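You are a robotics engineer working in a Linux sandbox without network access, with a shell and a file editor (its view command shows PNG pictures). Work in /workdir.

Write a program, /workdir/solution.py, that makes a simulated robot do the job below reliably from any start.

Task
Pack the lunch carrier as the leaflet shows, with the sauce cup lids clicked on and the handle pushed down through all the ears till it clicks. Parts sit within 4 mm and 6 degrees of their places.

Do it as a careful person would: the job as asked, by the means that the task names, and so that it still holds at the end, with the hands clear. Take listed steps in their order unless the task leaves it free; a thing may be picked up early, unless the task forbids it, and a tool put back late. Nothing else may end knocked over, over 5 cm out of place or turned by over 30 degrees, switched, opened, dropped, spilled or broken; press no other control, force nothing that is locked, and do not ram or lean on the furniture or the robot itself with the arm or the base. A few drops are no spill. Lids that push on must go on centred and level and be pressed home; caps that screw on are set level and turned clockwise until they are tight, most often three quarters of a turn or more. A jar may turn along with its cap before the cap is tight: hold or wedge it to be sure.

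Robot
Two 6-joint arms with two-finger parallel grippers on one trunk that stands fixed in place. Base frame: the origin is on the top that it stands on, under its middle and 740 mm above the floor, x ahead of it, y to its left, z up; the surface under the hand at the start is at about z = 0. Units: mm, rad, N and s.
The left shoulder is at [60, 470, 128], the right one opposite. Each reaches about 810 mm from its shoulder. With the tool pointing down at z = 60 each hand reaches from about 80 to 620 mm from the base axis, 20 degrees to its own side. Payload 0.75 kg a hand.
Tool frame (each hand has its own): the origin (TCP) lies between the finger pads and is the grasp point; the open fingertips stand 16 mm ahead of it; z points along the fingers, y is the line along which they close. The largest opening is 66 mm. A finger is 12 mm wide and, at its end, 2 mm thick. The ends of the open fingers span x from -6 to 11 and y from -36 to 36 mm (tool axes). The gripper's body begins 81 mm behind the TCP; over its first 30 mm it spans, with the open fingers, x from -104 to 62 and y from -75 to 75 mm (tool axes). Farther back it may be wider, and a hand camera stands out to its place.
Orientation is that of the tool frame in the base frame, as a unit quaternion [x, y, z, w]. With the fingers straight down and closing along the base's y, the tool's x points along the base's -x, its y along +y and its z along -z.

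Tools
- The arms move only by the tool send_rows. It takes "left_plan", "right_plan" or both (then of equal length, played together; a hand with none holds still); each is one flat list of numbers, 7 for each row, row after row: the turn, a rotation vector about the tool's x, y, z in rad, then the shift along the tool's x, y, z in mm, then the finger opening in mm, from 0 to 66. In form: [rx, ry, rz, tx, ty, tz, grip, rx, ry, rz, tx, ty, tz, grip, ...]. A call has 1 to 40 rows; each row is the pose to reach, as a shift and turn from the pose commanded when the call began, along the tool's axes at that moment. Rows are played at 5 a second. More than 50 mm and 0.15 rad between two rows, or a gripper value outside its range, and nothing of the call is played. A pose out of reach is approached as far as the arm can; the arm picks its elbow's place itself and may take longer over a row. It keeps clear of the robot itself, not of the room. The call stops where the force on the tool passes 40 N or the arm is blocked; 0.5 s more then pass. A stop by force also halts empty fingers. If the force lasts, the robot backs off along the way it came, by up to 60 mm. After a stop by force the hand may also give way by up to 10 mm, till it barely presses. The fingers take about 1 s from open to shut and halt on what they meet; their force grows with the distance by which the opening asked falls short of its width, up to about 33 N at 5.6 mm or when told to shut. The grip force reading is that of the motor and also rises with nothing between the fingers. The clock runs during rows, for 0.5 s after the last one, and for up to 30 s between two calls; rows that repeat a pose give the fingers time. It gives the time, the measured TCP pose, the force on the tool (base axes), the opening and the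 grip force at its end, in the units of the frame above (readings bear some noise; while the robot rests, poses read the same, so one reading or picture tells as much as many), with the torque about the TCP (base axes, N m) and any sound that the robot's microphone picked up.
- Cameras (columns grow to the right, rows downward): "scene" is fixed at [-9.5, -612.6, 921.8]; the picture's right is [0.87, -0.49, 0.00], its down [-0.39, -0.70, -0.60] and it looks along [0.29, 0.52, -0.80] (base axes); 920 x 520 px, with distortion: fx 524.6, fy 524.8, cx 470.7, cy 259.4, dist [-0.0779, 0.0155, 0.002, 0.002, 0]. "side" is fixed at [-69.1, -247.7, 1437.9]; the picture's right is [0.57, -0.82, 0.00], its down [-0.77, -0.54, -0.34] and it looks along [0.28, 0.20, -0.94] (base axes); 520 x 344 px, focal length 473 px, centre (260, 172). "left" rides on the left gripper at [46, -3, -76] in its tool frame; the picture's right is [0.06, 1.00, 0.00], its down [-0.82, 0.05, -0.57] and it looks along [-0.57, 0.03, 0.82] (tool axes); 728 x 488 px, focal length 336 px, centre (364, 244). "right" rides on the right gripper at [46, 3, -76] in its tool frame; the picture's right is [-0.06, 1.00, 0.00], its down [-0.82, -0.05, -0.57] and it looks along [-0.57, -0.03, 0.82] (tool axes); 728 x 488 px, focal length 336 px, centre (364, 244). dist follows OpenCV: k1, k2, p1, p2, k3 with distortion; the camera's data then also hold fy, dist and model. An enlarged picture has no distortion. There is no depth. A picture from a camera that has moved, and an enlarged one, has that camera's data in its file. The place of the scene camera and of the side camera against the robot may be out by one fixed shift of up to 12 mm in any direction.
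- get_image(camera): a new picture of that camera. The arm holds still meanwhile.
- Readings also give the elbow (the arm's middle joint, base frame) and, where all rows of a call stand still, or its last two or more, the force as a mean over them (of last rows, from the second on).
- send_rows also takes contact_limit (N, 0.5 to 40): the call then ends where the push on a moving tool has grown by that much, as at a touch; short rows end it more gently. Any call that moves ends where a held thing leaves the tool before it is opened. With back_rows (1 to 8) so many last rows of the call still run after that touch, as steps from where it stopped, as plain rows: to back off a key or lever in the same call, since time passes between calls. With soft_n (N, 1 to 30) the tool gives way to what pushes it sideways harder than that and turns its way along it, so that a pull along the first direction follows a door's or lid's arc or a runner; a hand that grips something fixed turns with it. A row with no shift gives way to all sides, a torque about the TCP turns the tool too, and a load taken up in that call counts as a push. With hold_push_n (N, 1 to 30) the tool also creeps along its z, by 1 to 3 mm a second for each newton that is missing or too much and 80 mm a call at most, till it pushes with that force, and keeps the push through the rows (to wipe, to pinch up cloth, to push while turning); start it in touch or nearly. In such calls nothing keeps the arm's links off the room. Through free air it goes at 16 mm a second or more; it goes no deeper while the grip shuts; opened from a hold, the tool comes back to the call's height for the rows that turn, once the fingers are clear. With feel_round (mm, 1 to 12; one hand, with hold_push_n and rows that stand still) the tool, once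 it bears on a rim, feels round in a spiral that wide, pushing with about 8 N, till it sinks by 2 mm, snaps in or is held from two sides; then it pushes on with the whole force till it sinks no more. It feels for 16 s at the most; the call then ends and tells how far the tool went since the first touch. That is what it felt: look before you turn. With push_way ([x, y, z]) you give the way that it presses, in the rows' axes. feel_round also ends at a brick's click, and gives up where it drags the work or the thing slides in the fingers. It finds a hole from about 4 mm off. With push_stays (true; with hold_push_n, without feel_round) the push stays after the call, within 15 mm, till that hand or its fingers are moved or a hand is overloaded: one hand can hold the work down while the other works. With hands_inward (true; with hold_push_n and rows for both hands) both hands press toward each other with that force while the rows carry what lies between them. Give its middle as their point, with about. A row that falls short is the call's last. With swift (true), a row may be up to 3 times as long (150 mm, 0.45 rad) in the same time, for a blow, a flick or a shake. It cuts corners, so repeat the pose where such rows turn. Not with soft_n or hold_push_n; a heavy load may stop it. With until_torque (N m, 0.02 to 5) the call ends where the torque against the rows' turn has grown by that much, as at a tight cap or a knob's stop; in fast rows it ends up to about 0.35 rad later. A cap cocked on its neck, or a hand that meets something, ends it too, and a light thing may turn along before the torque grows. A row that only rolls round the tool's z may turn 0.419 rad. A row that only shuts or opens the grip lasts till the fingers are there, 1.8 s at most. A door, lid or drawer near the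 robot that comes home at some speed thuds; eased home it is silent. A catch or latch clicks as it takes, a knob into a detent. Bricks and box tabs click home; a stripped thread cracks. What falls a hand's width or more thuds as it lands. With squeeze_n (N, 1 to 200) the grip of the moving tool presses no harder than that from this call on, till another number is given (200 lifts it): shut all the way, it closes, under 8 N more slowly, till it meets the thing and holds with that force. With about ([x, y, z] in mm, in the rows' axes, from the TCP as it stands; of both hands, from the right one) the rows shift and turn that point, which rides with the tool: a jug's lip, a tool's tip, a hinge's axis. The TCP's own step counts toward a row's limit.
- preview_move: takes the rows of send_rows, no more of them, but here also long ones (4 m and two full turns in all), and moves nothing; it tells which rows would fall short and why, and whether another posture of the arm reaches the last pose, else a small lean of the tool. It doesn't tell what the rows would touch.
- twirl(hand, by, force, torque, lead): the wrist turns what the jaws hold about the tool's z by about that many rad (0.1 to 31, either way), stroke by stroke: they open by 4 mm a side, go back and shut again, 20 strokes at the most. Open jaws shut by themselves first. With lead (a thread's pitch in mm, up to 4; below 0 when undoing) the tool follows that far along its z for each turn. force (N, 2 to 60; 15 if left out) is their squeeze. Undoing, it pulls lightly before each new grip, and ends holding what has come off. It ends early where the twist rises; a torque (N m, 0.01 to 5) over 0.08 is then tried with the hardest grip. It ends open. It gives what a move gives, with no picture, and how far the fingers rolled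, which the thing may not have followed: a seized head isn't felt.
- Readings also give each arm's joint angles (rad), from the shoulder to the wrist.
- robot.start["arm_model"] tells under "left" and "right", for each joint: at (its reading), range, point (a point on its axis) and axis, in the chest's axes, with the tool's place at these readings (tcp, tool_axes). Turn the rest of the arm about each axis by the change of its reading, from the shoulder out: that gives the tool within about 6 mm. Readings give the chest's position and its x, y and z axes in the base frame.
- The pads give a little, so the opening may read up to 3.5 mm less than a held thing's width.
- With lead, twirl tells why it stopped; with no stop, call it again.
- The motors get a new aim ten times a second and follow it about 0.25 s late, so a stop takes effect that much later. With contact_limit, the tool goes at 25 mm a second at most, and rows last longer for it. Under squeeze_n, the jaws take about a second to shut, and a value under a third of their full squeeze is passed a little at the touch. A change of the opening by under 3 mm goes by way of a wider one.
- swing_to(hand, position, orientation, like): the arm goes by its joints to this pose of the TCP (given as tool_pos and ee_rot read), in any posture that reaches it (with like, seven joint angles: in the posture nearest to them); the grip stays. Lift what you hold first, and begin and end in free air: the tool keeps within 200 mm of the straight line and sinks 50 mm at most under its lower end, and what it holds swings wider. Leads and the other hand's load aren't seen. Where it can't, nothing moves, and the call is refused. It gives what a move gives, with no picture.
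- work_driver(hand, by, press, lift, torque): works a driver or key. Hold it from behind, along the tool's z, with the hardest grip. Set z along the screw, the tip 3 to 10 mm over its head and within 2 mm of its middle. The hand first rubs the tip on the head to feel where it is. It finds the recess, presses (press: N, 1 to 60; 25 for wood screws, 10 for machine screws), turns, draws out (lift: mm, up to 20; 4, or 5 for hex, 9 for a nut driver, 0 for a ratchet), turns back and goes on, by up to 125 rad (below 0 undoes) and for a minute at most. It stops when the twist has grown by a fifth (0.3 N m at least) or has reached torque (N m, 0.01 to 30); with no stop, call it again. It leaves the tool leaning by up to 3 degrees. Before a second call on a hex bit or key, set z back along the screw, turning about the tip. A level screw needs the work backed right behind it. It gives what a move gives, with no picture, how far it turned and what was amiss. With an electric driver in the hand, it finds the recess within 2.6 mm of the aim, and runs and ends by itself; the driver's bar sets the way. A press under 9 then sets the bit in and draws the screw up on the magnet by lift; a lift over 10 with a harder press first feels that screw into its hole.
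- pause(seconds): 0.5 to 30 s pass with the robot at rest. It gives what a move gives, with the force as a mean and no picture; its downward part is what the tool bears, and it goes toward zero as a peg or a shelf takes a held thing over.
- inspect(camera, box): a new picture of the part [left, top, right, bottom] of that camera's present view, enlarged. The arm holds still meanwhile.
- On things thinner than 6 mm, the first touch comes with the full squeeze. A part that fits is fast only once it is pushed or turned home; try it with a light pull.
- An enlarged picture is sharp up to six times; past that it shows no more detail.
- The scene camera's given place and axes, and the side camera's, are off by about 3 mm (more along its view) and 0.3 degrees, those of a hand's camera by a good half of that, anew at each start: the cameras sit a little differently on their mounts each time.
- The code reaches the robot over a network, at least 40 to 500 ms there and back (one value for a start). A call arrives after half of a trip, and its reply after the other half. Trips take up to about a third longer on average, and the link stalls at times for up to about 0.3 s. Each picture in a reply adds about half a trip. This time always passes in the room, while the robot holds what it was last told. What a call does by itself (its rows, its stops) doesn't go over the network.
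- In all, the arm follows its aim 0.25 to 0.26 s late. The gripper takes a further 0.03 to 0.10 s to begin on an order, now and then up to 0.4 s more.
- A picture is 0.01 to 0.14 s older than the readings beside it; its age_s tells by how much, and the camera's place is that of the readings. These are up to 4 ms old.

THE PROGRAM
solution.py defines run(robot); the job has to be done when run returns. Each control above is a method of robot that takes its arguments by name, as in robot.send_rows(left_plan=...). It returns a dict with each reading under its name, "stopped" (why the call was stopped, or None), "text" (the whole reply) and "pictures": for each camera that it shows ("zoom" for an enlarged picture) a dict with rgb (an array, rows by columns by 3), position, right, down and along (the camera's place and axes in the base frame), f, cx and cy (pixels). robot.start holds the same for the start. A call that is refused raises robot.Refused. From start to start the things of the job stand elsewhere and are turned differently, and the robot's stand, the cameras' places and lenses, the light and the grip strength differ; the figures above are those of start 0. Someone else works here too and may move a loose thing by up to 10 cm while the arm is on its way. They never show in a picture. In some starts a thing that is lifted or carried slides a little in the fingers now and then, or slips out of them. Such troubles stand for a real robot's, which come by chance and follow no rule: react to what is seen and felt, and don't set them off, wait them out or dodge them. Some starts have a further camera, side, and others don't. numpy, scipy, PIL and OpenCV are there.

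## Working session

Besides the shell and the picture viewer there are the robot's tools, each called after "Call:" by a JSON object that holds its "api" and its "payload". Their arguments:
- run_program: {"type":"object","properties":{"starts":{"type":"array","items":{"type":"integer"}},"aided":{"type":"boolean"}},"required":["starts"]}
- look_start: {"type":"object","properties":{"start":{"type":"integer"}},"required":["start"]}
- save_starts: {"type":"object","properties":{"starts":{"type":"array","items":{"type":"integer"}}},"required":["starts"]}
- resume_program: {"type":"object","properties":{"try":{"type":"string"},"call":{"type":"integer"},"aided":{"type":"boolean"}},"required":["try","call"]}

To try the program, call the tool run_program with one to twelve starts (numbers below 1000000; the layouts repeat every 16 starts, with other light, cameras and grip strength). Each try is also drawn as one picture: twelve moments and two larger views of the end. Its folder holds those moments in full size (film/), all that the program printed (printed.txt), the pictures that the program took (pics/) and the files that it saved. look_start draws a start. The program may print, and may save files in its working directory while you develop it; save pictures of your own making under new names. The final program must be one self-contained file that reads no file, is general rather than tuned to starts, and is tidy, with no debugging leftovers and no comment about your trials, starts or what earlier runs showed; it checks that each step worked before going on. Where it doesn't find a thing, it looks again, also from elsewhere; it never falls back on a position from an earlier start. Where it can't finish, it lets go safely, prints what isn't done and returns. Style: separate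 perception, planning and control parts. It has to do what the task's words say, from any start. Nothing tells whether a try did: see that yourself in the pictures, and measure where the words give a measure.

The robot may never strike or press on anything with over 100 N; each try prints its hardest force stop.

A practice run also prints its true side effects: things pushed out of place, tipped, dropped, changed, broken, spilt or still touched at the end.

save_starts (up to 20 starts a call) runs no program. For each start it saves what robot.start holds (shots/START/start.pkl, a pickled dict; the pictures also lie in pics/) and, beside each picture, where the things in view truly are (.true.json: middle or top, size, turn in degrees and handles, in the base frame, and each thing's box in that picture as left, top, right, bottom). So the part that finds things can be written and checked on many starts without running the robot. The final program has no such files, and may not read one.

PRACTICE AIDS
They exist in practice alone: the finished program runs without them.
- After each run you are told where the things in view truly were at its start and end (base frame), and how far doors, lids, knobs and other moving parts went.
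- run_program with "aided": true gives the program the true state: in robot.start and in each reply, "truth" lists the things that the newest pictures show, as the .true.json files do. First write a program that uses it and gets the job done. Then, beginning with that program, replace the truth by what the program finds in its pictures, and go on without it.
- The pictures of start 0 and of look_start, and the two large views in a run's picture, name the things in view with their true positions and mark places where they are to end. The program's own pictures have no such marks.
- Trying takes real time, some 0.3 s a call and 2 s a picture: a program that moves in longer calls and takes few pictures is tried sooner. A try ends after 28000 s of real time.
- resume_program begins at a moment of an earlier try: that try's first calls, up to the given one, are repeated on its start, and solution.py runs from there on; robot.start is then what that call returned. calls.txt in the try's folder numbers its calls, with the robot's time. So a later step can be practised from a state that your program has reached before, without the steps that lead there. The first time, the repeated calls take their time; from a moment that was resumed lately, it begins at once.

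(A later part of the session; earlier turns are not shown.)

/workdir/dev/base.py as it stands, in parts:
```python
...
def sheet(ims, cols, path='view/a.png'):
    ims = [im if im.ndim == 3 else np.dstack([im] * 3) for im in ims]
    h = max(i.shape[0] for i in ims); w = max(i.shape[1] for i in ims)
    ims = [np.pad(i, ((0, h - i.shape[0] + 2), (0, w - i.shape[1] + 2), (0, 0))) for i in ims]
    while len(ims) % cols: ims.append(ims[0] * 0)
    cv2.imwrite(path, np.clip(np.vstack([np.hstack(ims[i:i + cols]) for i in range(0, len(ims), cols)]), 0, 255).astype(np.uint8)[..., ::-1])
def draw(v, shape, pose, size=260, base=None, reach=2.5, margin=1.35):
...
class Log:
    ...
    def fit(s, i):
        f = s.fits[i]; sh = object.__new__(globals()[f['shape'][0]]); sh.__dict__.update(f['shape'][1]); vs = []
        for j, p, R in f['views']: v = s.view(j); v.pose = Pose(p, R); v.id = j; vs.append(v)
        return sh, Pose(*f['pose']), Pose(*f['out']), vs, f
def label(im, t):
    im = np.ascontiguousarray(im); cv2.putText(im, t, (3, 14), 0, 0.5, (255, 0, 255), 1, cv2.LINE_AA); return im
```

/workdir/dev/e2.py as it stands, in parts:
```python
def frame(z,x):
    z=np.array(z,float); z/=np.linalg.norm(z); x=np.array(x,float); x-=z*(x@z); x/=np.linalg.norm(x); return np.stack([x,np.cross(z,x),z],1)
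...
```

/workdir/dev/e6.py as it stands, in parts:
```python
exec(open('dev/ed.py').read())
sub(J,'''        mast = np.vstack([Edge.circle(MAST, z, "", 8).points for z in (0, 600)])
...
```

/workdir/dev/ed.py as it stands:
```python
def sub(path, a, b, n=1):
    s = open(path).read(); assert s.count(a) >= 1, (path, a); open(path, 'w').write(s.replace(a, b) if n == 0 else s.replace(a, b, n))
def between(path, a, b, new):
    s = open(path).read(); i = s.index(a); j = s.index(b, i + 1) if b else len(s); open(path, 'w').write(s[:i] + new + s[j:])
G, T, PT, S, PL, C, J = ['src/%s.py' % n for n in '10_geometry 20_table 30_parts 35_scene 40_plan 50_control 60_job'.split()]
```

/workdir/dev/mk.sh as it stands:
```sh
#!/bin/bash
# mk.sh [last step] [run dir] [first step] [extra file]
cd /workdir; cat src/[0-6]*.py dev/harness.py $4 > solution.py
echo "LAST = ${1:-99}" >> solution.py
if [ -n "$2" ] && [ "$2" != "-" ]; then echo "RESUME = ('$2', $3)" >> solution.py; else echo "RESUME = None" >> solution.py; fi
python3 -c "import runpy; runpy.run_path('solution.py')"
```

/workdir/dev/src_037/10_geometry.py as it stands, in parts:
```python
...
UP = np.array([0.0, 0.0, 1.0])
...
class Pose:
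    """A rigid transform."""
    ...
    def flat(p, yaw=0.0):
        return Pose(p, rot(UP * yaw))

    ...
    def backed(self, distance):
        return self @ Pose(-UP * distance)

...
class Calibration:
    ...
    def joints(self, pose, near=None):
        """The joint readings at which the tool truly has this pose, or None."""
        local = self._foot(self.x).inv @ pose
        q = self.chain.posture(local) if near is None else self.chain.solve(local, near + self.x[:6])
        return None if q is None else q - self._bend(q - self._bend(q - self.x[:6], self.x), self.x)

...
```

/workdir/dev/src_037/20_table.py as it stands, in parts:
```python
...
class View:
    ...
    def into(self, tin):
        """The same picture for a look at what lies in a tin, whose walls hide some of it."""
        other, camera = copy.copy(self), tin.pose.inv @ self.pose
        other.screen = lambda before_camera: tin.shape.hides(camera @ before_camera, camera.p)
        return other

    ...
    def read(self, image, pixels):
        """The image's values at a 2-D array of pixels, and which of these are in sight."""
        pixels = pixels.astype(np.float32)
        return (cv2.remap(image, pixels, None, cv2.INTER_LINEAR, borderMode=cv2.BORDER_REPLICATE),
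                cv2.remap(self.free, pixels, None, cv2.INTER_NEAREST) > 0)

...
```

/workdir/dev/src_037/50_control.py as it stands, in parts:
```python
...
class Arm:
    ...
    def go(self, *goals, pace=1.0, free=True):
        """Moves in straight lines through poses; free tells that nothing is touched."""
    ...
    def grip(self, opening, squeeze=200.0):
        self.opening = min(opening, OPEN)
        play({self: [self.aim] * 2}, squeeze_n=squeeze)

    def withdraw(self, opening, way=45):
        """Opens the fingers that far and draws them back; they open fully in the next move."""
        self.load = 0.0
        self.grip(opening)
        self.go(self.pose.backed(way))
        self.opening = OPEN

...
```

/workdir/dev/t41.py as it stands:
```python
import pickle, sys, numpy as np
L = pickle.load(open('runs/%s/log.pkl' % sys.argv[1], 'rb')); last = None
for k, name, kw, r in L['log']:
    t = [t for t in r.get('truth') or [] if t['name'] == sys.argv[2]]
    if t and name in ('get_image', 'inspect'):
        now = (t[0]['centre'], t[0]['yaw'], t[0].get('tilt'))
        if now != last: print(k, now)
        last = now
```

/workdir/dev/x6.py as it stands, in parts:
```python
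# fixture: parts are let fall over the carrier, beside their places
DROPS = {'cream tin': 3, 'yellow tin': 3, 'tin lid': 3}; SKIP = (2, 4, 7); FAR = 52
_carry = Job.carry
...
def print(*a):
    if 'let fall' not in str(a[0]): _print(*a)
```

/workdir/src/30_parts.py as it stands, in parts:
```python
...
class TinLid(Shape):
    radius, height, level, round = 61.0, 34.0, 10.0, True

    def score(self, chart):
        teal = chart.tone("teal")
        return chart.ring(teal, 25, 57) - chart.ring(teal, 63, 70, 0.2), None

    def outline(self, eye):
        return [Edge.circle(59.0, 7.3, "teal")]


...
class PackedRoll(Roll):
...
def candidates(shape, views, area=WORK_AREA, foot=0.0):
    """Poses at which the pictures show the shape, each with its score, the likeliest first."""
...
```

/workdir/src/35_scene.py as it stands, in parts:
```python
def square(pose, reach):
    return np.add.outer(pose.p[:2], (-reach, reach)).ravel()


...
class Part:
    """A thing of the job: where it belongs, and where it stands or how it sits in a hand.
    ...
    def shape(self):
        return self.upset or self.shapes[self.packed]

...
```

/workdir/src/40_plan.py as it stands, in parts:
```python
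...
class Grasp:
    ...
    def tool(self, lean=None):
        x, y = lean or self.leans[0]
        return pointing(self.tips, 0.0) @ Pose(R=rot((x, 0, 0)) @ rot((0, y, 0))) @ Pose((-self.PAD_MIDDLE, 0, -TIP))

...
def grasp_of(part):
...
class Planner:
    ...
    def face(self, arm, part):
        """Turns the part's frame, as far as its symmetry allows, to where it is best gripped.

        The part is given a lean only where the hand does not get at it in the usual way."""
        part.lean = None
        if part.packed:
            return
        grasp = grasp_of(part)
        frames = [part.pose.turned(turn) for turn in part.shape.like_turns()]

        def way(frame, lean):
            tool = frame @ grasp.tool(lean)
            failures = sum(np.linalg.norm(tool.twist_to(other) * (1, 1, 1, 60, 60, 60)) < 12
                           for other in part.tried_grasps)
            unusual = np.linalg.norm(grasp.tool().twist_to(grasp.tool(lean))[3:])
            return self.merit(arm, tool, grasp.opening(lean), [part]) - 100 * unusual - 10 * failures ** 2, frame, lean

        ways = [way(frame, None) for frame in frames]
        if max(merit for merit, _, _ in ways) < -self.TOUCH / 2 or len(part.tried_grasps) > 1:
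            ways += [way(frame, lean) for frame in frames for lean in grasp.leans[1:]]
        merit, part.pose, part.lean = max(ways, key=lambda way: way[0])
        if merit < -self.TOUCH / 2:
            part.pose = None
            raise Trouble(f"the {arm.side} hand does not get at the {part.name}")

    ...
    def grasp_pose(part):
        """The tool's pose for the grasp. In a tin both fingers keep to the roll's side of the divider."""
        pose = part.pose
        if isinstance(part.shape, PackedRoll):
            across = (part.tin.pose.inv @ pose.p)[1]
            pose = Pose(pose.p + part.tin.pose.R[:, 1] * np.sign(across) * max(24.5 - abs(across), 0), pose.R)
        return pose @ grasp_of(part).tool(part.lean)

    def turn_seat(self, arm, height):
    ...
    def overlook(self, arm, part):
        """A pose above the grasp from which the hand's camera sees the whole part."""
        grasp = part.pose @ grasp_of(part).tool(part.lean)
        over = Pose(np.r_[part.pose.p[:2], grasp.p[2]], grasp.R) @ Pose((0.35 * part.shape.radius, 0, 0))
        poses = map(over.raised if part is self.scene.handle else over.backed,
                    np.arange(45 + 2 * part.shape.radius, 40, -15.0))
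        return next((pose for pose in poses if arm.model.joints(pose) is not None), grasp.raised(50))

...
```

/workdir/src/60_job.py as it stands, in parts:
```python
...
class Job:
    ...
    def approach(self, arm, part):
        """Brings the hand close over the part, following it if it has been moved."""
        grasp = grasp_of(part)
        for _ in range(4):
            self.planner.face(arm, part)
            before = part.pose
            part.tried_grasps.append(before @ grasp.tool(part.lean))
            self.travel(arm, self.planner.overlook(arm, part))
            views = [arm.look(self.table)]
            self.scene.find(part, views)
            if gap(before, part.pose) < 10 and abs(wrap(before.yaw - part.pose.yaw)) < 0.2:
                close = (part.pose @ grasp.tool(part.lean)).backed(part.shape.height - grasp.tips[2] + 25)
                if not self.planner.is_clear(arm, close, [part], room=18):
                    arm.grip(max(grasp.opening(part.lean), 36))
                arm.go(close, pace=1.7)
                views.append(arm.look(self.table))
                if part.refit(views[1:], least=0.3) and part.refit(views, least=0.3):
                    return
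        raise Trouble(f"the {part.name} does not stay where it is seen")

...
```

```bash
cd /workdir && for s in 77 0 5 10; do echo == $s; grep "^DROP\|TROUBLE" runs/038_start$s/log.txt | grep -v "let fall" | cut -c1-150 | sed "s/'advance', //g; s/   TROUBLE//" | uniq -c | head -17; done
```

```text
== 77
      1 DROP cream tin d 13 -> [-0. -3. 48.] yaw 1 tilt 6 call 143
      1 DROP cream tin d 39 -> [-29. -25.  52.] yaw -6 tilt 0 call 170
      1 DROP cream tin d 8 -> [ 2. -3. 48.] yaw -6 tilt 5 call 197
      1 DROP yellow tin d 31 -> [ 13. -34.  52.] yaw -1 tilt 0 call 316
      1 DROP yellow tin d 22 -> [  6. -24.  52.] yaw -1 tilt 0 call 340
      1 DROP yellow tin d 18 -> [-5. -5. 49.] yaw -67 tilt 16 call 367
      1 DROP tin lid d 29 -> [-29.  14.  43.] yaw 20 tilt 0 call 426
      1 DROP tin lid d 43 -> [-40.  26.  43.] yaw 19 tilt 0 call 447
      1 DROP tin lid d 28 -> [-4.  2. 39.] yaw 9 tilt 8 call 469
== 0
      1 DROP cream tin d 34 -> [-26.  25.  52.] yaw 8 tilt 0 call 143
      1 DROP cream tin d 36 -> [-5. 33. 52.] yaw 1 tilt 0 call 167
      1 DROP cream tin d 22 -> [ 7. 10. 51.] yaw -6 tilt 10 call 197
      1 DROP yellow tin d 51 -> [45. 28. 52.] yaw -5 tilt 0 call 323
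     10  ('the left arm does not reach that far',) ['recover', 'free_hand', 'withdraw', 'g', 'go', 'line']
      1 DROP yellow tin d 16 -> [ 3.  7. 49.] yaw 0 tilt 16 call 358
      1 DROP yellow tin d 51 -> [39. 43. 52.] yaw 2 tilt 0 call 385
      1 DROP tin lid d 25 -> [  3. -30.  43.] yaw 52 tilt 0 call 450
      1 DROP tin lid d 24 -> [ 11. -13.  42.] yaw 51 tilt 17 call 472
     12  ('the right arm does not reach that far',) ['pack', 'take_hold', 'approach', 'travel', 'route']
== 5
      1 DROP cream tin d 4 -> [-1.  2. 48.] yaw 7 tilt 4 call 141
      1 DROP cream tin d 43 -> [-38.  25.  52.] yaw -4 tilt 0 call 165
      1 DROP cream tin d 15 -> [ 1.  4. 48.] yaw -7 tilt 7 call 194
      1 DROP yellow tin d 8 -> [ 2.  5. 48.] yaw 4 tilt 10 call 294
      1 DROP yellow tin d 47 -> [33. 47. 52.] yaw 7 tilt 0 call 321
      1 DROP yellow tin d 6 -> [ 3.  2. 48.] yaw 2 tilt 7 call 348
      1  ('stopped in row 1 (right hand): the held thing left the tool; the commanded pose is now the measured one',) ['bring', 'carry', 'carry', 't
      1 DROP tin lid d 49 -> [-29.  42.  43.] yaw 43 tilt 0 call 457
      1 DROP tin lid d 44 -> [-18.  41.  43.] yaw 40 tilt 0 call 479
      1 DROP tin lid d 11 -> [-3.  6. 40.] yaw 42 tilt 14 call 500
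      1  ('the right arm does not reach that far',) ['pack', 'take_hold', 'approach', 'g', 'go', 'line']
      3  ('the right arm does not reach that far',) ['recover', 'free_hand', 'withdraw', 'g', 'go', 'line']
      1  ('the right arm does not reach that far',) ['pack', 'take_hold', 'approach', 'g', 'go', 'line']
      3  ('the right arm does not reach that far',) ['recover', 'free_hand', 'withdraw', 'g', 'go', 'line']
      1  ('the right arm does not reach that far',) ['pack', 'take_hold', 'approach', 'g', 'go', 'line']
      3  ('the right arm does not reach that far',) ['recover', 'free_hand', 'withdraw', 'g', 'go', 'line']
      1  ('the right arm does not reach that far',) ['pack', 'take_hold', 'approach', 'g', 'go', 'line']
== 10
      1 DROP cream tin d 16 -> [-1.  7. 50.] yaw 7 tilt 8 call 149
      1 DROP cream tin d 33 -> [ 8. 32. 52.] yaw 5 tilt 0 call 177
      1 DROP cream tin d 19 -> [-5. 10. 51.] yaw 5 tilt 10 call 207
      1 DROP yellow tin d 19 -> [-8. -5. 49.] yaw 3 tilt 16 call 297
      1 DROP yellow tin d 48 -> [ 61. -83.  -9.] yaw 11 tilt 66 call 321
     14  ('not to be seen: yellow tin',) ['run', 'work', 'work', 'survey']
```

```bash
cd /workdir && python - <<'EOF'
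exec(open('dev/ed.py').read())
sub(PL, '''        if part.packed:
            return
        grasp = grasp_of(part)
''', '''        if part.packed:
            if part.askew and part.shape.round:
                part.pose = min(map(part.pose.turned, np.linspace(-1.5, 1.5, 21)), key=lambda frame: abs(frame.R[2, 0]))
            return
        grasp = grasp_of(part)
''')
sub(PL, '''        """The tool's pose for the grasp. In a tin both fingers keep to the roll's side of the divider."""
        pose = part.pose
''', '''        """The tool's pose for the grasp.

        The squeeze levels a tilted tin lid. In a tin both fingers keep to the roll's side of the divider."""
        pose = part.pose
        if isinstance(part.shape, TinLid):
            pose = Pose.flat(pose @ TinLid.KNOB - TinLid.KNOB, pose.yaw)
''')
sub(PT, '''    radius, height, level, round = 61.0, 34.0, 10.0, True
''', '''    radius, height, level, round = 61.0, 34.0, 10.0, True
    KNOB = 26 * UP
''')
sub(PL, "        grasp = part.pose @ grasp_of(part).tool(part.lean)\n        over", "        grasp = self.grasp_pose(part)\n        over")
sub(J, "close = (part.pose @ grasp.tool(part.lean)).backed(", "close = self.planner.grasp_pose(part).backed(")
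sub(C, '''        """Opens the fingers that far and draws them back; they open fully in the next move."""
        self.load = 0.0
        self.grip(opening)
        self.go(self.pose.backed(way))
''', '''        """Opens the fingers that far and draws them back within reach; they open fully in the next move."""
        self.load = 0.0
        self.grip(opening)
        while way > 0 and self.model.joints(self.pose.backed(way)) is None:
            way -= 5
        if way > 0:
            self.go(self.pose.backed(way))
''')
s = open('dev/x6.py').read()
s = s.replace("DROPS = {'cream tin': 3, 'yellow tin': 3, 'tin lid': 3}; SKIP = (2, 4, 7); FAR = 52", "DROPS = {'tin lid': 7}; SKIP = (1, 2, 3, 4, 6, 7); FAR = 30")
open('dev/x7.py', 'w').write(s)
EOF
dev/mk.sh 10 - 0 dev/x7.py
```

```text
(no output)
```

Call:
{"api": "run_program", "payload": {"starts": [0,5,8], "aided": true}}

```text
start 0: the program ran to its end; ended at 669 s after 327 calls; force stops 0; side effects: none; picture: runs/039_start0/film.png
truly, at the start (base frame, mm): teal tin middle [260.0, -72.0, 26.0], turned -88.0 degrees; cream tin middle [165.0, 95.0, 26.0], turned -6.0 degrees; yellow tin middle [456.0, 54.0, 26.0], turned 3.0 degrees; tin lid middle [348.0, -469.0, 17.0], turned 148.0 degrees; sauce cup middle [366.0, 218.0, 16.0], turned -105.0 degrees; spring roll middle [118.0, -153.0, 13.0], turned -95.0 degrees; sauce cup middle [269.0, 288.0, 16.0], turned -45.0 degrees; spring roll middle [353.0, -212.0, 13.0], turned -100.0 degrees; sauce cup lid middle [400.0, 394.0, 6.0], turned 11.0 degrees; sauce cup lid middle [497.0, 193.0, 6.0], turned 117.0 degrees; carrier handle middle [446.0, -195.0, 107.0], turned -82.0 degrees; square dish middle [257.0, -245.0, 4.0],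 turned -90.0 degrees; leaflet middle [665.0, 182.0, 133.0], turned -87.0 degrees; handle holder middle [449.0, -195.0, 25.0], turned -82.0 degrees
truly, at the end (base frame, mm): teal tin middle [273.0, -11.0, 26.0], turned -26.0 degrees; cream tin middle [273.0, -12.0, 72.0], turned -25.0 degrees; yellow tin middle [273.0, -14.0, 118.0], turned -26.0 degrees; tin lid middle [273.0, -13.0, 155.0], turned -180.0 degrees; sauce cup middle [366.0, 218.0, 16.0], turned -105.0 degrees; spring roll middle [118.0, -153.0, 13.0], turned -95.0 degrees; sauce cup middle [269.0, 288.0, 16.0], turned -45.0 degrees; spring roll middle [353.0, -212.0, 13.0], turned -100.0 degrees; sauce cup lid middle [400.0, 394.0, 6.0], turned 11.0 degrees; sauce cup lid middle [497.0, 193.0, 6.0], turned 117.0 degrees; carrier handle middle [446.0, -195.0, 107.0], turned -82.0 degrees; square dish middle [257.0, -245.0, 4.0], turned -90.0 degrees; handle holder middle [449.0, -195.0, 25.0], turned -82.0 degrees
sur 1 6 9 10 rec 10 rec 10 rec 10 rec 10 rec 10 rec 10 rec 10 | calls 327 real 786

start 5: the program ran to its end; ended at 768 s after 470 calls; force stops 0; side effects: none; picture: runs/039_start5/film.png
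truly, at the start (base frame, mm): teal tin middle [286.0, -76.0, 26.0], turned -85.0 degrees; cream tin middle [167.0, 138.0, 26.0], turned -5.0 degrees; yellow tin middle [353.0, 93.0, 26.0], turned 84.0 degrees; tin lid middle [486.0, -393.0, 17.0], turned 139.0 degrees; sauce cup middle [353.0, 382.0, 16.0], turned -116.0 degrees; spring roll middle [89.0, -227.0, 13.0], turned -120.0 degrees; sauce cup middle [332.0, 238.0, 16.0], turned -103.0 degrees; spring roll middle [125.0, -53.0, 13.0], turned 35.0 degrees; sauce cup lid middle [434.0, 261.0, 6.0], turned -53.0 degrees; sauce cup lid middle [86.0, 321.0, 6.0], turned -21.0 degrees; carrier handle middle [475.0, -168.0, 107.0], turned -79.0 degrees; leaflet middle [625.0, 190.0, 133.0], turned -93.0 degrees; square dish middle [257.0, -245.0, 4.0], turned -90.0 degrees
truly, at the end (base frame, mm): teal tin middle [245.0, -8.0, 26.0], turned -22.0 degrees; cream tin middle [246.0, -8.0, 72.0], turned -22.0 degrees; yellow tin middle [246.0, -9.0, 118.0], turned 158.0 degrees; tin lid middle [247.0, -7.0, 155.0], turned -69.0 degrees; sauce cup middle [353.0, 382.0, 16.0], turned -116.0 degrees; spring roll middle [89.0, -227.0, 13.0], turned -120.0 degrees; sauce cup middle [332.0, 238.0, 16.0], turned -103.0 degrees; spring roll middle [125.0, -53.0, 13.0], turned 35.0 degrees; sauce cup lid middle [434.0, 261.0, 6.0], turned -53.0 degrees; sauce cup lid middle [86.0, 321.0, 6.0], turned -21.0 degrees; carrier handle middle [475.0, -168.0, 107.0], turned -79.0 degrees; square dish middle [257.0, -245.0, 4.0], turned -90.0 degrees; handle holder middle [477.0, -168.0, 25.0], turned -79.0 degrees
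Trying again: stopped in row 1 (left hand): the held thing left the tool; the commanded pose is now the measured one
Trying again: stopped in row 11 (left hand): the held thing left the tool; the commanded pose is now the measured one
Trying again: stopped in row 11 (left hand): the held thing left the tool; the commanded pose is now the measured one
sur 1 6 rec sur 6 9 rec sur 9 rec sur 9 10 rec 10 rec 10 rec 10 rec 10 rec 10 rec 10 rec 10 | calls 470 real 910

start 8: the program ran to its end; ended at 749 s after 421 calls; force stops 0; side effects: none; picture: runs/039_start8/film.png
truly, at the start (base frame, mm): teal tin middle [163.0, -78.0, 26.0], turned 156.0 degrees; cream tin middle [151.0, 106.0, 26.0], turned -103.0 degrees; yellow tin middle [448.0, 121.0, 26.0], turned 131.0 degrees; tin lid middle [449.0, -334.0, 17.0], turned 93.0 degrees; sauce cup middle [166.0, 320.0, 16.0], turned -126.0 degrees; spring roll middle [96.0, -226.0, 13.0], turned -164.0 degrees; sauce cup middle [375.0, 315.0, 16.0], turned 108.0 degrees; spring roll middle [312.0, -260.0, 17.0], turned -70.0 degrees; sauce cup lid middle [474.0, 325.0, 6.0], turned -7.0 degrees; sauce cup lid middle [280.0, 204.0, 6.0], turned 168.0 degrees; carrier handle middle [483.0, -152.0, 107.0], turned -108.0 degrees; square dish middle [271.0, -252.0, 4.0], turned -89.0 degrees
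truly, at the end (base frame, mm): teal tin middle [260.0, -21.0, 26.0], turned -23.0 degrees; cream tin middle [259.0, -21.0, 72.0], turned -22.0 degrees; yellow tin middle [260.0, -20.0, 118.0], turned 158.0 degrees; tin lid middle [259.0, -18.0, 155.0], turned 165.0 degrees; sauce cup middle [166.0, 320.0, 16.0], turned -126.0 degrees; spring roll middle [96.0, -226.0, 13.0], turned -164.0 degrees; sauce cup middle [375.0, 315.0, 16.0], turned 108.0 degrees; spring roll middle [312.0, -260.0, 17.0], turned -70.0 degrees; sauce cup lid middle [474.0, 325.0, 6.0], turned -7.0 degrees; sauce cup lid middle [280.0, 204.0, 6.0], turned 168.0 degrees; carrier handle middle [483.0, -152.0, 107.0], turned -108.0 degrees; square dish middle [271.0, -252.0, 4.0], turned -89.0 degrees; handle holder middle [486.0, -152.0, 25.0], turned -108.0 degrees
Trying again: stopped in row 11 (left hand): the held thing left the tool; the commanded pose is now the measured one
Trying again: stopped in row 1 (left hand): the held thing left the tool; the commanded pose is now the measured one
sur 1 6 9 rec sur 9 rec sur 9 10 rec 10 rec 10 rec 10 rec 10 rec 10 rec 10 rec 10 | calls 421 real 879
```

```bash
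cd /workdir && grep -h "^DROP" runs/039*/log.txt | awk '{printf "%s ", $(NF-2)}'; sed -i "s/^DROPS = .*/DROPS = {'spring roll': 4}; SKIP = (1, 2, 3, 4); FAR = 30/" dev/x7.py && sed -i 's/^_init = /Job.MOST_TROUBLES = 4\n_init = /' dev/x7.py && dev/mk.sh 8 - 0 dev/x7.py
```

```text
18 7 5 6 0 3 17 0 6 18 0 14 14 0 0 0 9 8 19 5 0 
```

Call:
{"api": "run_program", "payload": {"starts": [1,2,7,11,14], "aided": true}}

```text
start 1: the program ran to its end; ended at 493 s after 319 calls; force stops 0; side effects: none; picture: runs/040_start1/film.png
truly, at the start (base frame, mm): teal tin middle [278.0, 42.0, 26.0], turned -99.0 degrees; cream tin middle [198.0, 241.0, 26.0], turned 113.0 degrees; yellow tin middle [372.0, 230.0, 26.0], turned 97.0 degrees; tin lid middle [429.0, -245.0, 17.0], turned 5.0 degrees; sauce cup middle [444.0, 401.0, 16.0], turned -25.0 degrees; spring roll middle [176.0, -303.0, 13.0], turned -54.0 degrees; sauce cup middle [516.0, 321.0, 16.0], turned 67.0 degrees; spring roll middle [118.0, -79.0, 13.0], turned 0.0 degrees; sauce cup lid middle [272.0, 392.0, 6.0], turned -132.0 degrees; sauce cup lid middle [407.0, 524.0, 6.0], turned -51.0 degrees; carrier handle middle [489.0, -66.0, 107.0], turned -67.0 degrees; leaflet middle [666.0, 274.0, 133.0], turned -88.0 degrees
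truly, at the end (base frame, mm): teal tin middle [232.0, 7.0, 26.0], turned -19.0 degrees; cream tin middle [232.0, 7.0, 72.0], turned 161.0 degrees; yellow tin middle [372.0, 230.0, 26.0], turned 97.0 degrees; tin lid middle [429.0, -245.0, 17.0], turned 5.0 degrees; sauce cup middle [444.0, 401.0, 16.0], turned -25.0 degrees; spring roll middle [176.0, -303.0, 13.0], turned -54.0 degrees; sauce cup middle [516.0, 321.0, 16.0], turned 67.0 degrees; spring roll middle [224.0, -15.0, 69.0], turned 167.0 degrees; sauce cup lid middle [272.0, 392.0, 6.0], turned -132.0 degrees; sauce cup lid middle [407.0, 524.0, 6.0], turned -51.0 degrees; carrier handle middle [489.0, -66.0, 107.0], turned -67.0 degrees; square dish middle [257.0, -145.0, 4.0], turned -90.0 degrees
Trying again: not to be seen: spring roll
Trying again: not to be seen: spring roll
Trying again: not to be seen: spring roll
Stopped: not to be seen: spring roll. Not done: spring roll, spring roll, yellow tin, tin lid, carrier handle.
sur 1 6 7 rec 7 rec sur rec sur rec sur rec sur | calls 319 real 716

start 2: the program ran to its end; ended at 1201 s after 683 calls; force stops 0; side effects: none; picture: runs/040_start2/film.png
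truly, at the start (base frame, mm): teal tin middle [261.0, -38.0, 26.0], turned -94.0 degrees; cream tin middle [95.0, 154.0, 26.0], turned -96.0 degrees; yellow tin middle [467.0, 74.0, 26.0], turned 178.0 degrees; tin lid middle [297.0, -415.0, 17.0], turned -145.0 degrees; sauce cup middle [326.0, 311.0, 16.0], turned 104.0 degrees; spring roll middle [147.0, -329.0, 13.0], turned 26.0 degrees; sauce cup middle [320.0, 142.0, 16.0], turned -54.0 degrees; spring roll middle [127.0, -151.0, 13.0], turned 17.0 degrees; sauce cup lid middle [438.0, 294.0, 6.0], turned -97.0 degrees; sauce cup lid middle [453.0, 193.0, 6.0], turned 42.0 degrees; carrier handle middle [416.0, -135.0, 107.0], turned -73.0 degrees; handle holder middle [418.0, -134.0, 25.0], turned -73.0 degrees; square dish middle [257.0, -245.0, 4.0], turned -90.0 degrees; leaflet middle [676.0, 137.0, 133.0], turned -91.0 degrees
truly, at the end (base frame, mm): teal tin middle [187.0, 5.0, 26.0], turned -18.0 degrees; cream tin middle [186.0, 4.0, 72.0], turned -19.0 degrees; yellow tin middle [467.0, 74.0, 26.0], turned 178.0 degrees; tin lid middle [297.0, -415.0, 17.0], turned -145.0 degrees; sauce cup middle [326.0, 311.0, 16.0], turned 104.0 degrees; spring roll middle [179.0, -17.0, 69.0], turned 160.0 degrees; sauce cup middle [320.0, 142.0, 16.0], turned -54.0 degrees; spring roll middle [193.0, 27.0, 67.0], turned 160.0 degrees; sauce cup lid middle [438.0, 294.0, 6.0], turned -97.0 degrees; sauce cup lid middle [453.0, 193.0, 6.0], turned 42.0 degrees; carrier handle middle [416.0, -135.0, 107.0], turned -73.0 degrees; handle holder middle [418.0, -134.0, 25.0], turned -73.0 degrees; square dish middle [257.0, -245.0, 4.0], turned -90.0 degrees
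Trying again: something is in the way of the right hand
Trying again: the spring roll is not to be seen
Trying again: not to be seen: spring roll
Trying again: not to be seen: spring roll
Trying again: the spring roll is not to be seen in the hand
sur 1 rec 1 6 7 rec sur 7 rec sur rec sur 7 rec sur rec sur 7 rec 7 rec 7 7 8 rec 8 rec 8 rec 8 rec 8 rec 8 8 | calls 683 real 1539

start 7: the program ran to its end; ended at 402 s after 253 calls; force stops 0; side effects: lc mid is still touched; picture: runs/040_start7/film.png
truly, at the start (base frame, mm): teal tin middle [181.0, -75.0, 26.0], turned -28.0 degrees; cream tin middle [163.0, 140.0, 26.0], turned -172.0 degrees; yellow tin middle [379.0, 122.0, 26.0], turned -89.0 degrees; tin lid middle [536.0, -386.0, 17.0], turned 61.0 degrees; sauce cup middle [316.0, 261.0, 16.0], turned -121.0 degrees; spring roll middle [82.0, -263.0, 13.0], turned -4.0 degrees; sauce cup middle [479.0, 290.0, 16.0], turned 86.0 degrees; spring roll middle [277.0, -279.0, 17.0], turned -41.0 degrees; sauce cup lid middle [400.0, 293.0, 6.0], turned -108.0 degrees; sauce cup lid middle [202.0, 343.0, 6.0], turned -83.0 degrees; carrier handle middle [425.0, -159.0, 107.0], turned -88.0 degrees; square dish middle [278.0, -259.0, 4.0], turned -82.0 degrees; leaflet middle [660.0, 143.0, 133.0], turned -92.0 degrees
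truly, at the end (base frame, mm): teal tin middle [241.0, 0.0, 26.0], turned -18.0 degrees; cream tin middle [275.0, -355.0, 270.0], turned -89.0 degrees; yellow tin middle [379.0, 122.0, 26.0], turned -89.0 degrees; tin lid middle [536.0, -386.0, 17.0], turned 61.0 degrees; sauce cup middle [316.0, 261.0, 16.0], turned -121.0 degrees; spring roll middle [82.0, -263.0, 13.0], turned -4.0 degrees; sauce cup middle [479.0, 290.0, 16.0], turned 86.0 degrees; spring roll middle [257.0, -343.0, 266.0], turned 91.0 degrees; sauce cup lid middle [400.0, 293.0, 6.0], turned -108.0 degrees; sauce cup lid middle [202.0, 343.0, 6.0], turned -83.0 degrees; carrier handle middle [425.0, -159.0, 107.0], turned -88.0 degrees; square dish middle [278.0, -259.0, 4.0], turned -82.0 degrees; handle holder middle [428.0, -159.0, 25.0], turned -88.0 degrees
Trying again: not to be seen: cream tin
Trying again: the fingers do not get round the spring roll
Trying again: the cream tin is not to be seen
Trying again: the cream tin is not to be seen
Stopped: the cream tin is not to be seen. Not done: spring roll, spring roll, yellow tin, tin lid, carrier handle.
The spring roll may not sit right.
sur rec sur 1 6 7 rec 7 rec 7 rec 7 rec 7 rec rec rec | calls 253 real 582

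start 11: the program ran to its end; ended at 461 s after 300 calls; force stops 0; side effects: none; picture: runs/040_start11/film.png
truly, at the start (base frame, mm): teal tin middle [224.0, -47.0, 26.0], turned 86.0 degrees; cream tin middle [125.0, 151.0, 26.0], turned 38.0 degrees; yellow tin middle [433.0, 53.0, 26.0], turned -95.0 degrees; tin lid middle [384.0, -466.0, 17.0], turned 59.0 degrees; sauce cup middle [308.0, 148.0, 16.0], turned 49.0 degrees; spring roll middle [110.0, -262.0, 13.0], turned -19.0 degrees; sauce cup middle [286.0, 415.0, 16.0], turned 162.0 degrees; spring roll middle [257.0, -235.0, 17.0], turned 162.0 degrees; sauce cup lid middle [141.0, 327.0, 6.0], turned 55.0 degrees; sauce cup lid middle [428.0, 277.0, 6.0], turned 45.0 degrees; carrier handle middle [457.0, -171.0, 107.0], turned -95.0 degrees; square dish middle [274.0, -265.0, 4.0], turned -69.0 degrees; leaflet middle [655.0, 118.0, 133.0], turned -95.0 degrees
truly, at the end (base frame, mm): teal tin middle [199.0, -1.0, 26.0], turned -17.0 degrees; cream tin middle [199.0, -2.0, 72.0], turned -17.0 degrees; yellow tin middle [433.0, 53.0, 26.0], turned -95.0 degrees; tin lid middle [384.0, -466.0, 17.0], turned 59.0 degrees; sauce cup middle [308.0, 148.0, 16.0], turned 49.0 degrees; spring roll middle [110.0, -262.0, 13.0], turned -19.0 degrees; sauce cup middle [286.0, 415.0, 16.0], turned 162.0 degrees; spring roll middle [224.0, 14.0, 80.0], turned 140.0 degrees; sauce cup lid middle [141.0, 327.0, 6.0], turned 55.0 degrees; sauce cup lid middle [428.0, 277.0, 6.0], turned 45.0 degrees; carrier handle middle [457.0, -171.0, 107.0], turned -95.0 degrees; square dish middle [274.0, -265.0, 4.0], turned -69.0 degrees; handle holder middle [460.0, -171.0, 25.0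], turned -95.0 degrees
Trying again: not to be seen: spring roll
Trying again: not to be seen: spring roll
Trying again: not to be seen: spring roll
Stopped: not to be seen: spring roll. Not done: spring roll, spring roll, yellow tin, tin lid, carrier handle.
sur 1 6 7 rec sur rec sur rec sur rec sur | calls 300 real 646

start 14: the program ran to its end; ended at 1198 s after 660 calls; force stops 0; side effects: none; picture: runs/040_start14/film.png
truly, at the start (base frame, mm): teal tin middle [227.0, -20.0, 26.0], turned 20.0 degrees; cream tin middle [171.0, 169.0, 26.0], turned -63.0 degrees; yellow tin middle [436.0, 87.0, 26.0], turned 157.0 degrees; tin lid middle [508.0, -342.0, 17.0], turned 11.0 degrees; sauce cup middle [386.0, 290.0, 16.0], turned 111.0 degrees; spring roll middle [90.0, -166.0, 13.0], turned -29.0 degrees; sauce cup middle [314.0, 219.0, 16.0], turned -99.0 degrees; spring roll middle [73.0, -243.0, 13.0], turned -171.0 degrees; sauce cup lid middle [298.0, 330.0, 6.0], turned 57.0 degrees; sauce cup lid middle [472.0, 259.0, 6.0], turned -13.0 degrees; carrier handle middle [457.0, -109.0, 107.0], turned -98.0 degrees; leaflet middle [658.0, 235.0, 133.0], turned -95.0 degrees; square dish middle [257.0, -195.0, 4.0], turned -90.0 degrees
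truly, at the end (base frame, mm): teal tin middle [203.0, -5.0, 26.0], turned -13.0 degrees; cream tin middle [202.0, -5.0, 72.0], turned -14.0 degrees; yellow tin middle [436.0, 87.0, 26.0], turned 157.0 degrees; tin lid middle [508.0, -342.0, 17.0], turned 11.0 degrees; sauce cup middle [386.0, 290.0, 16.0], turned 111.0 degrees; spring roll middle [211.0, 19.0, 69.0], turned 165.0 degrees; sauce cup middle [314.0, 219.0, 16.0], turned -99.0 degrees; spring roll middle [183.0, -52.0, 111.0], turned 164.0 degrees; sauce cup lid middle [298.0, 330.0, 6.0], turned 57.0 degrees; sauce cup lid middle [472.0, 259.0, 6.0], turned -13.0 degrees; carrier handle middle [457.0, -109.0, 107.0], turned -98.0 degrees; square dish middle [257.0, -195.0, 4.0], turned -90.0 degrees; handle holder middle [460.0, -110.0, 25.0], turned -98.0 degrees
Trying again: not to be seen: spring roll
Trying again: not to be seen: spring roll
Trying again: not to be seen: spring roll
Trying again: not to be seen: spring roll
Stopped: not to be seen: spring roll. Not done: spring roll, yellow tin, tin lid, carrier handle.
sur 1 6 7 rec 7 rec 7 rec sur rec sur 7 rec 7 7 7 7 7 8 rec sur rec sur rec sur rec sur | calls 660 real 1567
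```

```bash
cd /workdir && for s in 1 2 7 11 14; do echo == $s; grep "^DROP\|TROUBLE" runs/040_start$s/log.txt | grep -v "let fall" | cut -c1-130 | sed "s/'advance', //g; s/   TROUBLE//; s/spring //; s/'run', 'work', 'work', //" | uniq -c | head -17; done; grep -B8 -m1 "in the way" runs/040_start2/log.txt | cut -c1-130;  grep -B9 -A12 -m1 "get round" runs/040_start7/log.txt | cut -c1-150
```

```text
== 1
      1 DROP roll d 6 -> [ -6. -17.  -5.] yaw 1 tilt 42 call 113
      1 DROP roll d 26 -> [ 0. 23. -3.] yaw 6 tilt 90 call 135
      4  ('not to be seen: roll',) ['survey']
== 2
      1  ('something is in the way of the right hand',) ['pack', 'take_hold', 'g', 'go']
      1  ('the roll is not to be seen',) ['pack', 'take_hold', 'approach', 'find']
      1 DROP roll d 18 -> [ 7. 32. -6.] yaw -12 tilt 180 call 169
      1  ('not to be seen: roll',) ['survey']
      1 DROP roll d 4 -> [ 1. 27. -5.] yaw 11 tilt 138 call 288
      1  ('not to be seen: roll',) ['survey']
      1 DROP roll d 12 -> [ 5. 21. -5.] yaw 1 tilt 138 call 402
      1 DROP roll d 3 -> [-5. 21. -5.] yaw -1 tilt 138 call 424
      1 DROP roll d 18 -> [-12. -20.  -3.] yaw -1 tilt 90 call 511
      1 DROP roll d 23 -> [ -8. -21.  -6.] yaw 8 tilt 180 call 536
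      1 DROP roll d 26 -> [  9. -25.  -3.] yaw 13 tilt 90 call 562
      1 DROP roll d 4 -> [ -0. -28.  -3.] yaw 3 tilt 90 call 584
      1  ('the roll is not to be seen in the hand',) ['pack', 'put_in', 'home_in', 'look_at_work']
== 7
      1  ('not to be seen: cream tin',) ['survey']
      1 DROP roll d 8 -> [ -7. -29.  -5.] yaw -3 tilt 138 call 150
      1 DROP roll d 7 -> [  7. -27.  -3.] yaw 5 tilt 90 call 174
      1 DROP roll d 12 -> [ -8. -33.  -5.] yaw -13 tilt 14 call 196
      1 DROP roll d 15 -> [-10. -17.  -6.] yaw 0 tilt 0 call 219
      1  ('the fingers do not get round the roll',) ['work', 'work', 'pack', 'take_hold']
      3  ('the cream tin is not to be seen',) ['recover', 'look_over_work', 'check_carrier', 'follow_carrier', 'find'
== 11
      1 DROP roll d 23 -> [19. 23.  8.] yaw -23 tilt 76 call 116
      4  ('not to be seen: roll',) ['survey']
== 14
      1 DROP roll d 7 -> [-6. 22. -6.] yaw 9 tilt 0 call 135
      1 DROP roll d 13 -> [ 9. 19. -6.] yaw 1 tilt 0 call 159
      1 DROP roll d 23 -> [16. 27. -3.] yaw -23 tilt 90 call 184
      1  ('not to be seen: roll',) ['survey']
      1 DROP roll d 14 -> [-16.  14.  -3.] yaw 1 tilt 90 call 295
      1 DROP roll d 25 -> [ -7. -50.  39.] yaw -2 tilt 0 call 476
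      4  ('not to be seen: roll',) ['survey']
  SEEN 
STEP 1 teal tin after call 33 t=45 cpu 15
   fit26 Tin v1 share 0.99 moved [-0.2  0.2  0. ] [ 0.  -0.  -0.1] -> [271.  -43.7  -0. ]
   go #40 miss [-0.2  1.1 -0.3]
   fit27 Tin v1 share 1.00 moved [-0.1  0.1  0. ] [ 0. -0.  0.] -> [270.9 -43.6  -0. ]
   fit28 Tin v2 share 1.00 moved [ 0.  -0.1  0. ] [ 0. -0.  0.] -> [271.  -43.6  -0. ]
   grip #43 right width 19.8 force 0.0
   go #44 miss [-0.1  0.6 -0.1]
   TROUBLE ('something is in the way of the right hand',) ['advance', 'advance', 'pack', 'take_hold', 'g', 'go']
   fit99 PackedRoll v1 share 0.76 moved [ 3.5 -2.2 -0. ] [0.  0.  0.4] -> [249.5   7.4  53.3]
   grip #229 right width 35.9 force 0.1
   go #230 miss [-0.8 -0.6 -0. ]
   fit100 PackedRoll v1 share 0.75 moved [-0.6  0.4 -0. ] [0. 0. 0.] -> [248.9   7.8  53.3]
   fit101 PackedRoll v2 share 0.77 moved [ 0.3 -0.2 -0. ] [ 0.   0.  -0.1] -> [249.3   7.6  53.3]
   grip #233 right width 33.9 force 0.0
   go #234 miss [-1.1  0.7 -3.6]
   go #235 miss [-0.4  0.4 -2. ]
   go #236 miss [-0.1  0.9  6.4]
   TROUBLE ('the fingers do not get round the spring roll',) ['work', 'work', 'advance', 'advance', 'pack', 'take_hold']
Trying again: the fingers do not get round the spring roll
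  TRUE teal tin [ 0.6  1.3 26. ] yaw -1 tilt 0; cream tin [ 0.  0. 72.] yaw 0 tilt 0; spring roll [-10.2 -17.   66. ] yaw 0 tilt 0
  SEEN teal tin [ 0.1  0.9 -0. ] yaw -0.2; cream tin [ 0.   0.  46.3] yaw 0.0; spring roll [10.1 16.  53.3] yaw 0.4
STEP recover after call 236 t=380 cpu 24
   grip #237 right width 38.6 force 0.1
   go #238 miss [ 0.6  0.2 -4.3]
   fit102 Tin v2 share 0.07 moved [-3.  -0.8  1.5] [0.1 0.5 1.1] -> [231.6  -5.2  47.8]
   fit103 Tin v2 share 0.06 moved [-2.3 -1.2  0. ] [-0.  -0.   0.4] -> [232.3  -5.6  46.3]
   TROUBLE ('the cream tin is not to be seen',) ['advance', 'recover', 'look_over_work', 'check_carrier', 'follow_carrier', 'find']
Trying again: the cream tin is not to be seen
  TRUE teal tin [-32.1 -24.1  26. ] yaw 0 tilt 0; cream tin [  0.   0. 215.] yaw 0 tilt 1; spring roll [-11.2 -17.3 208. ] yaw 1 tilt 1
  SEEN teal tin [ 0.1  0.9 -0. ] yaw -0.2; cream tin [ 0.   0.  46.3] yaw 0.0; spring roll [10.1 16.  53.3] yaw 0.4
```

```bash
cd /workdir && python dev/t41.py 040_start2 "teal tin" | head -3; grep -A16 -m1 "^DROP" runs/040_start2/log.txt | grep -v "TRUE\|SEEN" | cut -c1-120; cat > dev/t45.py <<'EOF'
exec(open('dev/base.py').read())
import re
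ims = []
for s in (1, 2, 7, 11, 14):
    L = Log('040_%d' % s)
    for l in open('runs/040_start%d/log.txt' % s):
        if not l.startswith('DROP'): continue
        n = int(l.split()[-1]); i = next(i for i, f in enumerate(L.fits) if f['n'] > n and f['shape'][0] == 'Tin' and len(f['views']) == 2)
        sh, _, tin, vs, f = L.fit(i); T = Part('t', sh); T.pose = Pose.flat((*tin.p[:2], 46.3), tin.yaw); vs = [v.into(T) for v in vs]; out = []
        for use in (vs, vs[:1]):
            shape = PackedRoll(); shape.least = 0.1
            out.append(' '.join('%.2f%s' % (sc, (T.pose.inv @ p).p[:2].round()) for sc, p in candidates(shape, use, square(T.pose, 45), 53.3)[:2]))
        print(s, l[22:-10].strip(), '|', ' | '.join(out)); ims.append(label(draw(vs[0], sh, T.pose, 150, margin=1.1), str(n)))
sheet(ims, 10)
EOF
python dev/t45.py
```

```text
1 ([261.0, -38.0, 26.0], -94.0, 0)
50 ([208.0, -118.0, 26.0], -131.0, 0)
64 ([190.0, 5.0, 85.0], -17.0, 0)
DROP spring roll d 18 -> [ 7. 32. -6.] yaw -12 tilt 180 call 169
   TROUBLE ('let fall',) ['advance', 'advance', 'pack', 'put_in', 'bring', 'carry']
STEP recover after call 169 t=300 cpu 23
   grip #170 right width 43.9 force 0.1
   go #171 miss [ 0.2 -0.5 -1.5]
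   fit85 PackedRoll v2 share 0.17 moved [2.1 4.8 0. ] [-0. -0.  1.] -> [207.7  28.2  53.3]
   fit86 Tin v2 share 0.98 moved [ 0.1  0.4 -0.6] [-0.1  0.1  0.2] -> [198.8   0.9  45.7]
   fit87 Tin v2 share 0.88 moved [ 0.3  0.6 -0. ] [-0.  -0.   0.1] -> [199.    1.   46.3]
STEP survey after call 175 t=308 cpu 24
   fit97 PackedRoll v2 share 0.20 moved [3.1 4.5 0. ] [-0.  -0.  -0.7] -> [209.   28.5  53.3]
   fit98 Tin v2 share 0.99 moved [0.2 0.1 0.2] [-0.1  0.1  0.2] -> [199.2   1.1  46.5]
   fit99 Tin v2 share 0.99 moved [0.2 0.1 0. ] [0.  0.  0.2] -> [199.2   1.1  46.3]
   TROUBLE ('not to be seen: spring roll',) ['run', 'work', 'work', 'advance', 'advance', 'survey']
1 > [ -6. -17.  -5.] yaw 1 tilt 42 | 0.59[ 6. 11.] 0.14[38. -9.] | 0.87[10. 17.] 0.41[-30.  16.]
1 -> [ 0. 23. -3.] yaw 6 tilt 90 | 0.61[  5. -31.] 0.19[-33. -25.] | 0.84[  5. -23.] 0.45[-34. -27.]
2 -> [ 7. 32. -6.] yaw -12 tilt 180 | 0.32[ 4. 33.] | 0.62[ 4. 33.] 0.26[-34.  26.]
2 > [ 1. 27. -5.] yaw 11 tilt 138 | 0.32[ 4. 17.] 0.12[-33.  10.] | 0.59[ 2. 23.] 0.33[-36.  19.]
2 -> [ 5. 21. -5.] yaw 1 tilt 138 | 0.39[ 8. 12.] 0.14[-31.  14.] | 0.62[ 5. 21.] 0.34[-34.  18.]
2 > [-5. 21. -5.] yaw -1 tilt 138 | 0.41[3. 8.] 0.13[-35.  15.] | 0.66[-5. 20.] 0.34[40. 22.]
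2 -> [-12. -20.  -3.] yaw -1 tilt 90 | 0.51[ -8. -31.] 0.33[ 3. 21.] | 0.63[-5. 25.] 0.62[-17. -21.]
2 -> [ -8. -21.  -6.] yaw 8 tilt 180 | 0.53[ -6. -30.] 0.33[21. -3.] | 0.63[-11. -21.] 0.60[-5. 25.]
2 -> [  9. -25.  -3.] yaw 13 tilt 90 | 0.54[  6. -35.] 0.33[ 3. 21.] | 0.63[-4. 23.] 0.63[  4. -27.]
2 > [ -0. -28.  -3.] yaw 3 tilt 90 | 0.61[ -2. -35.] 0.34[ 1. 20.] | 0.65[-4. 23.] 0.60[ -4. -30.]
7 > [ -7. -29.  -5.] yaw -3 tilt 138 | 0.37[ 5. 24.] | 0.83[10. 28.] 0.44[-29.  29.]
7 > [  7. -27.  -3.] yaw 5 tilt 90 | 0.35[-5. 23.] 0.12[30.  7.] | 0.80[-1. 26.] 0.44[-41.  25.]
7 -> [ -8. -33.  -5.] yaw -13 tilt 14 | 0.41[10. 30.] | 0.84[12. 31.] 0.37[-27.  38.]
7 -> [-10. -17.  -6.] yaw 0 tilt 0 | 0.63[10. 11.] 0.10[-26.  24.] | 0.91[10. 17.] 0.36[-28.  19.]
11 -> [19. 23.  8.] yaw -23 tilt 76 | 0.30[18. 13.] 0.17[ 45. -14.] | 0.79[26. 22.] 0.29[-11.  33.]
14 > [-6. 22. -6.] yaw 9 tilt 0 | 0.43[ 0. 18.] | 0.80[-1. 22.] 0.44[-41.  23.]
14 -> [ 9. 19. -6.] yaw 1 tilt 0 | 0.54[ 9. 14.] 0.10[-23.  34.] | 0.87[10. 19.] 0.41[-28.  22.]
14 -> [16. 27. -3.] yaw -23 tilt 90 | 0.38[21. 24.] 0.14[-12.  44.] | 0.83[18. 27.] 0.33[-25.  40.]
14 -> [-16.  14.  -3.] yaw 1 tilt 90 | 0.54[-9.  7.] 0.17[26. -9.] | 0.84[-10.  13.] 0.40[-49.  18.]
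14 -> [ -7. -50.  39.] yaw -2 tilt 0 | 0.37[ 7. 19.] | 0.78[10. 24.] 0.45[-30.  27.]
```

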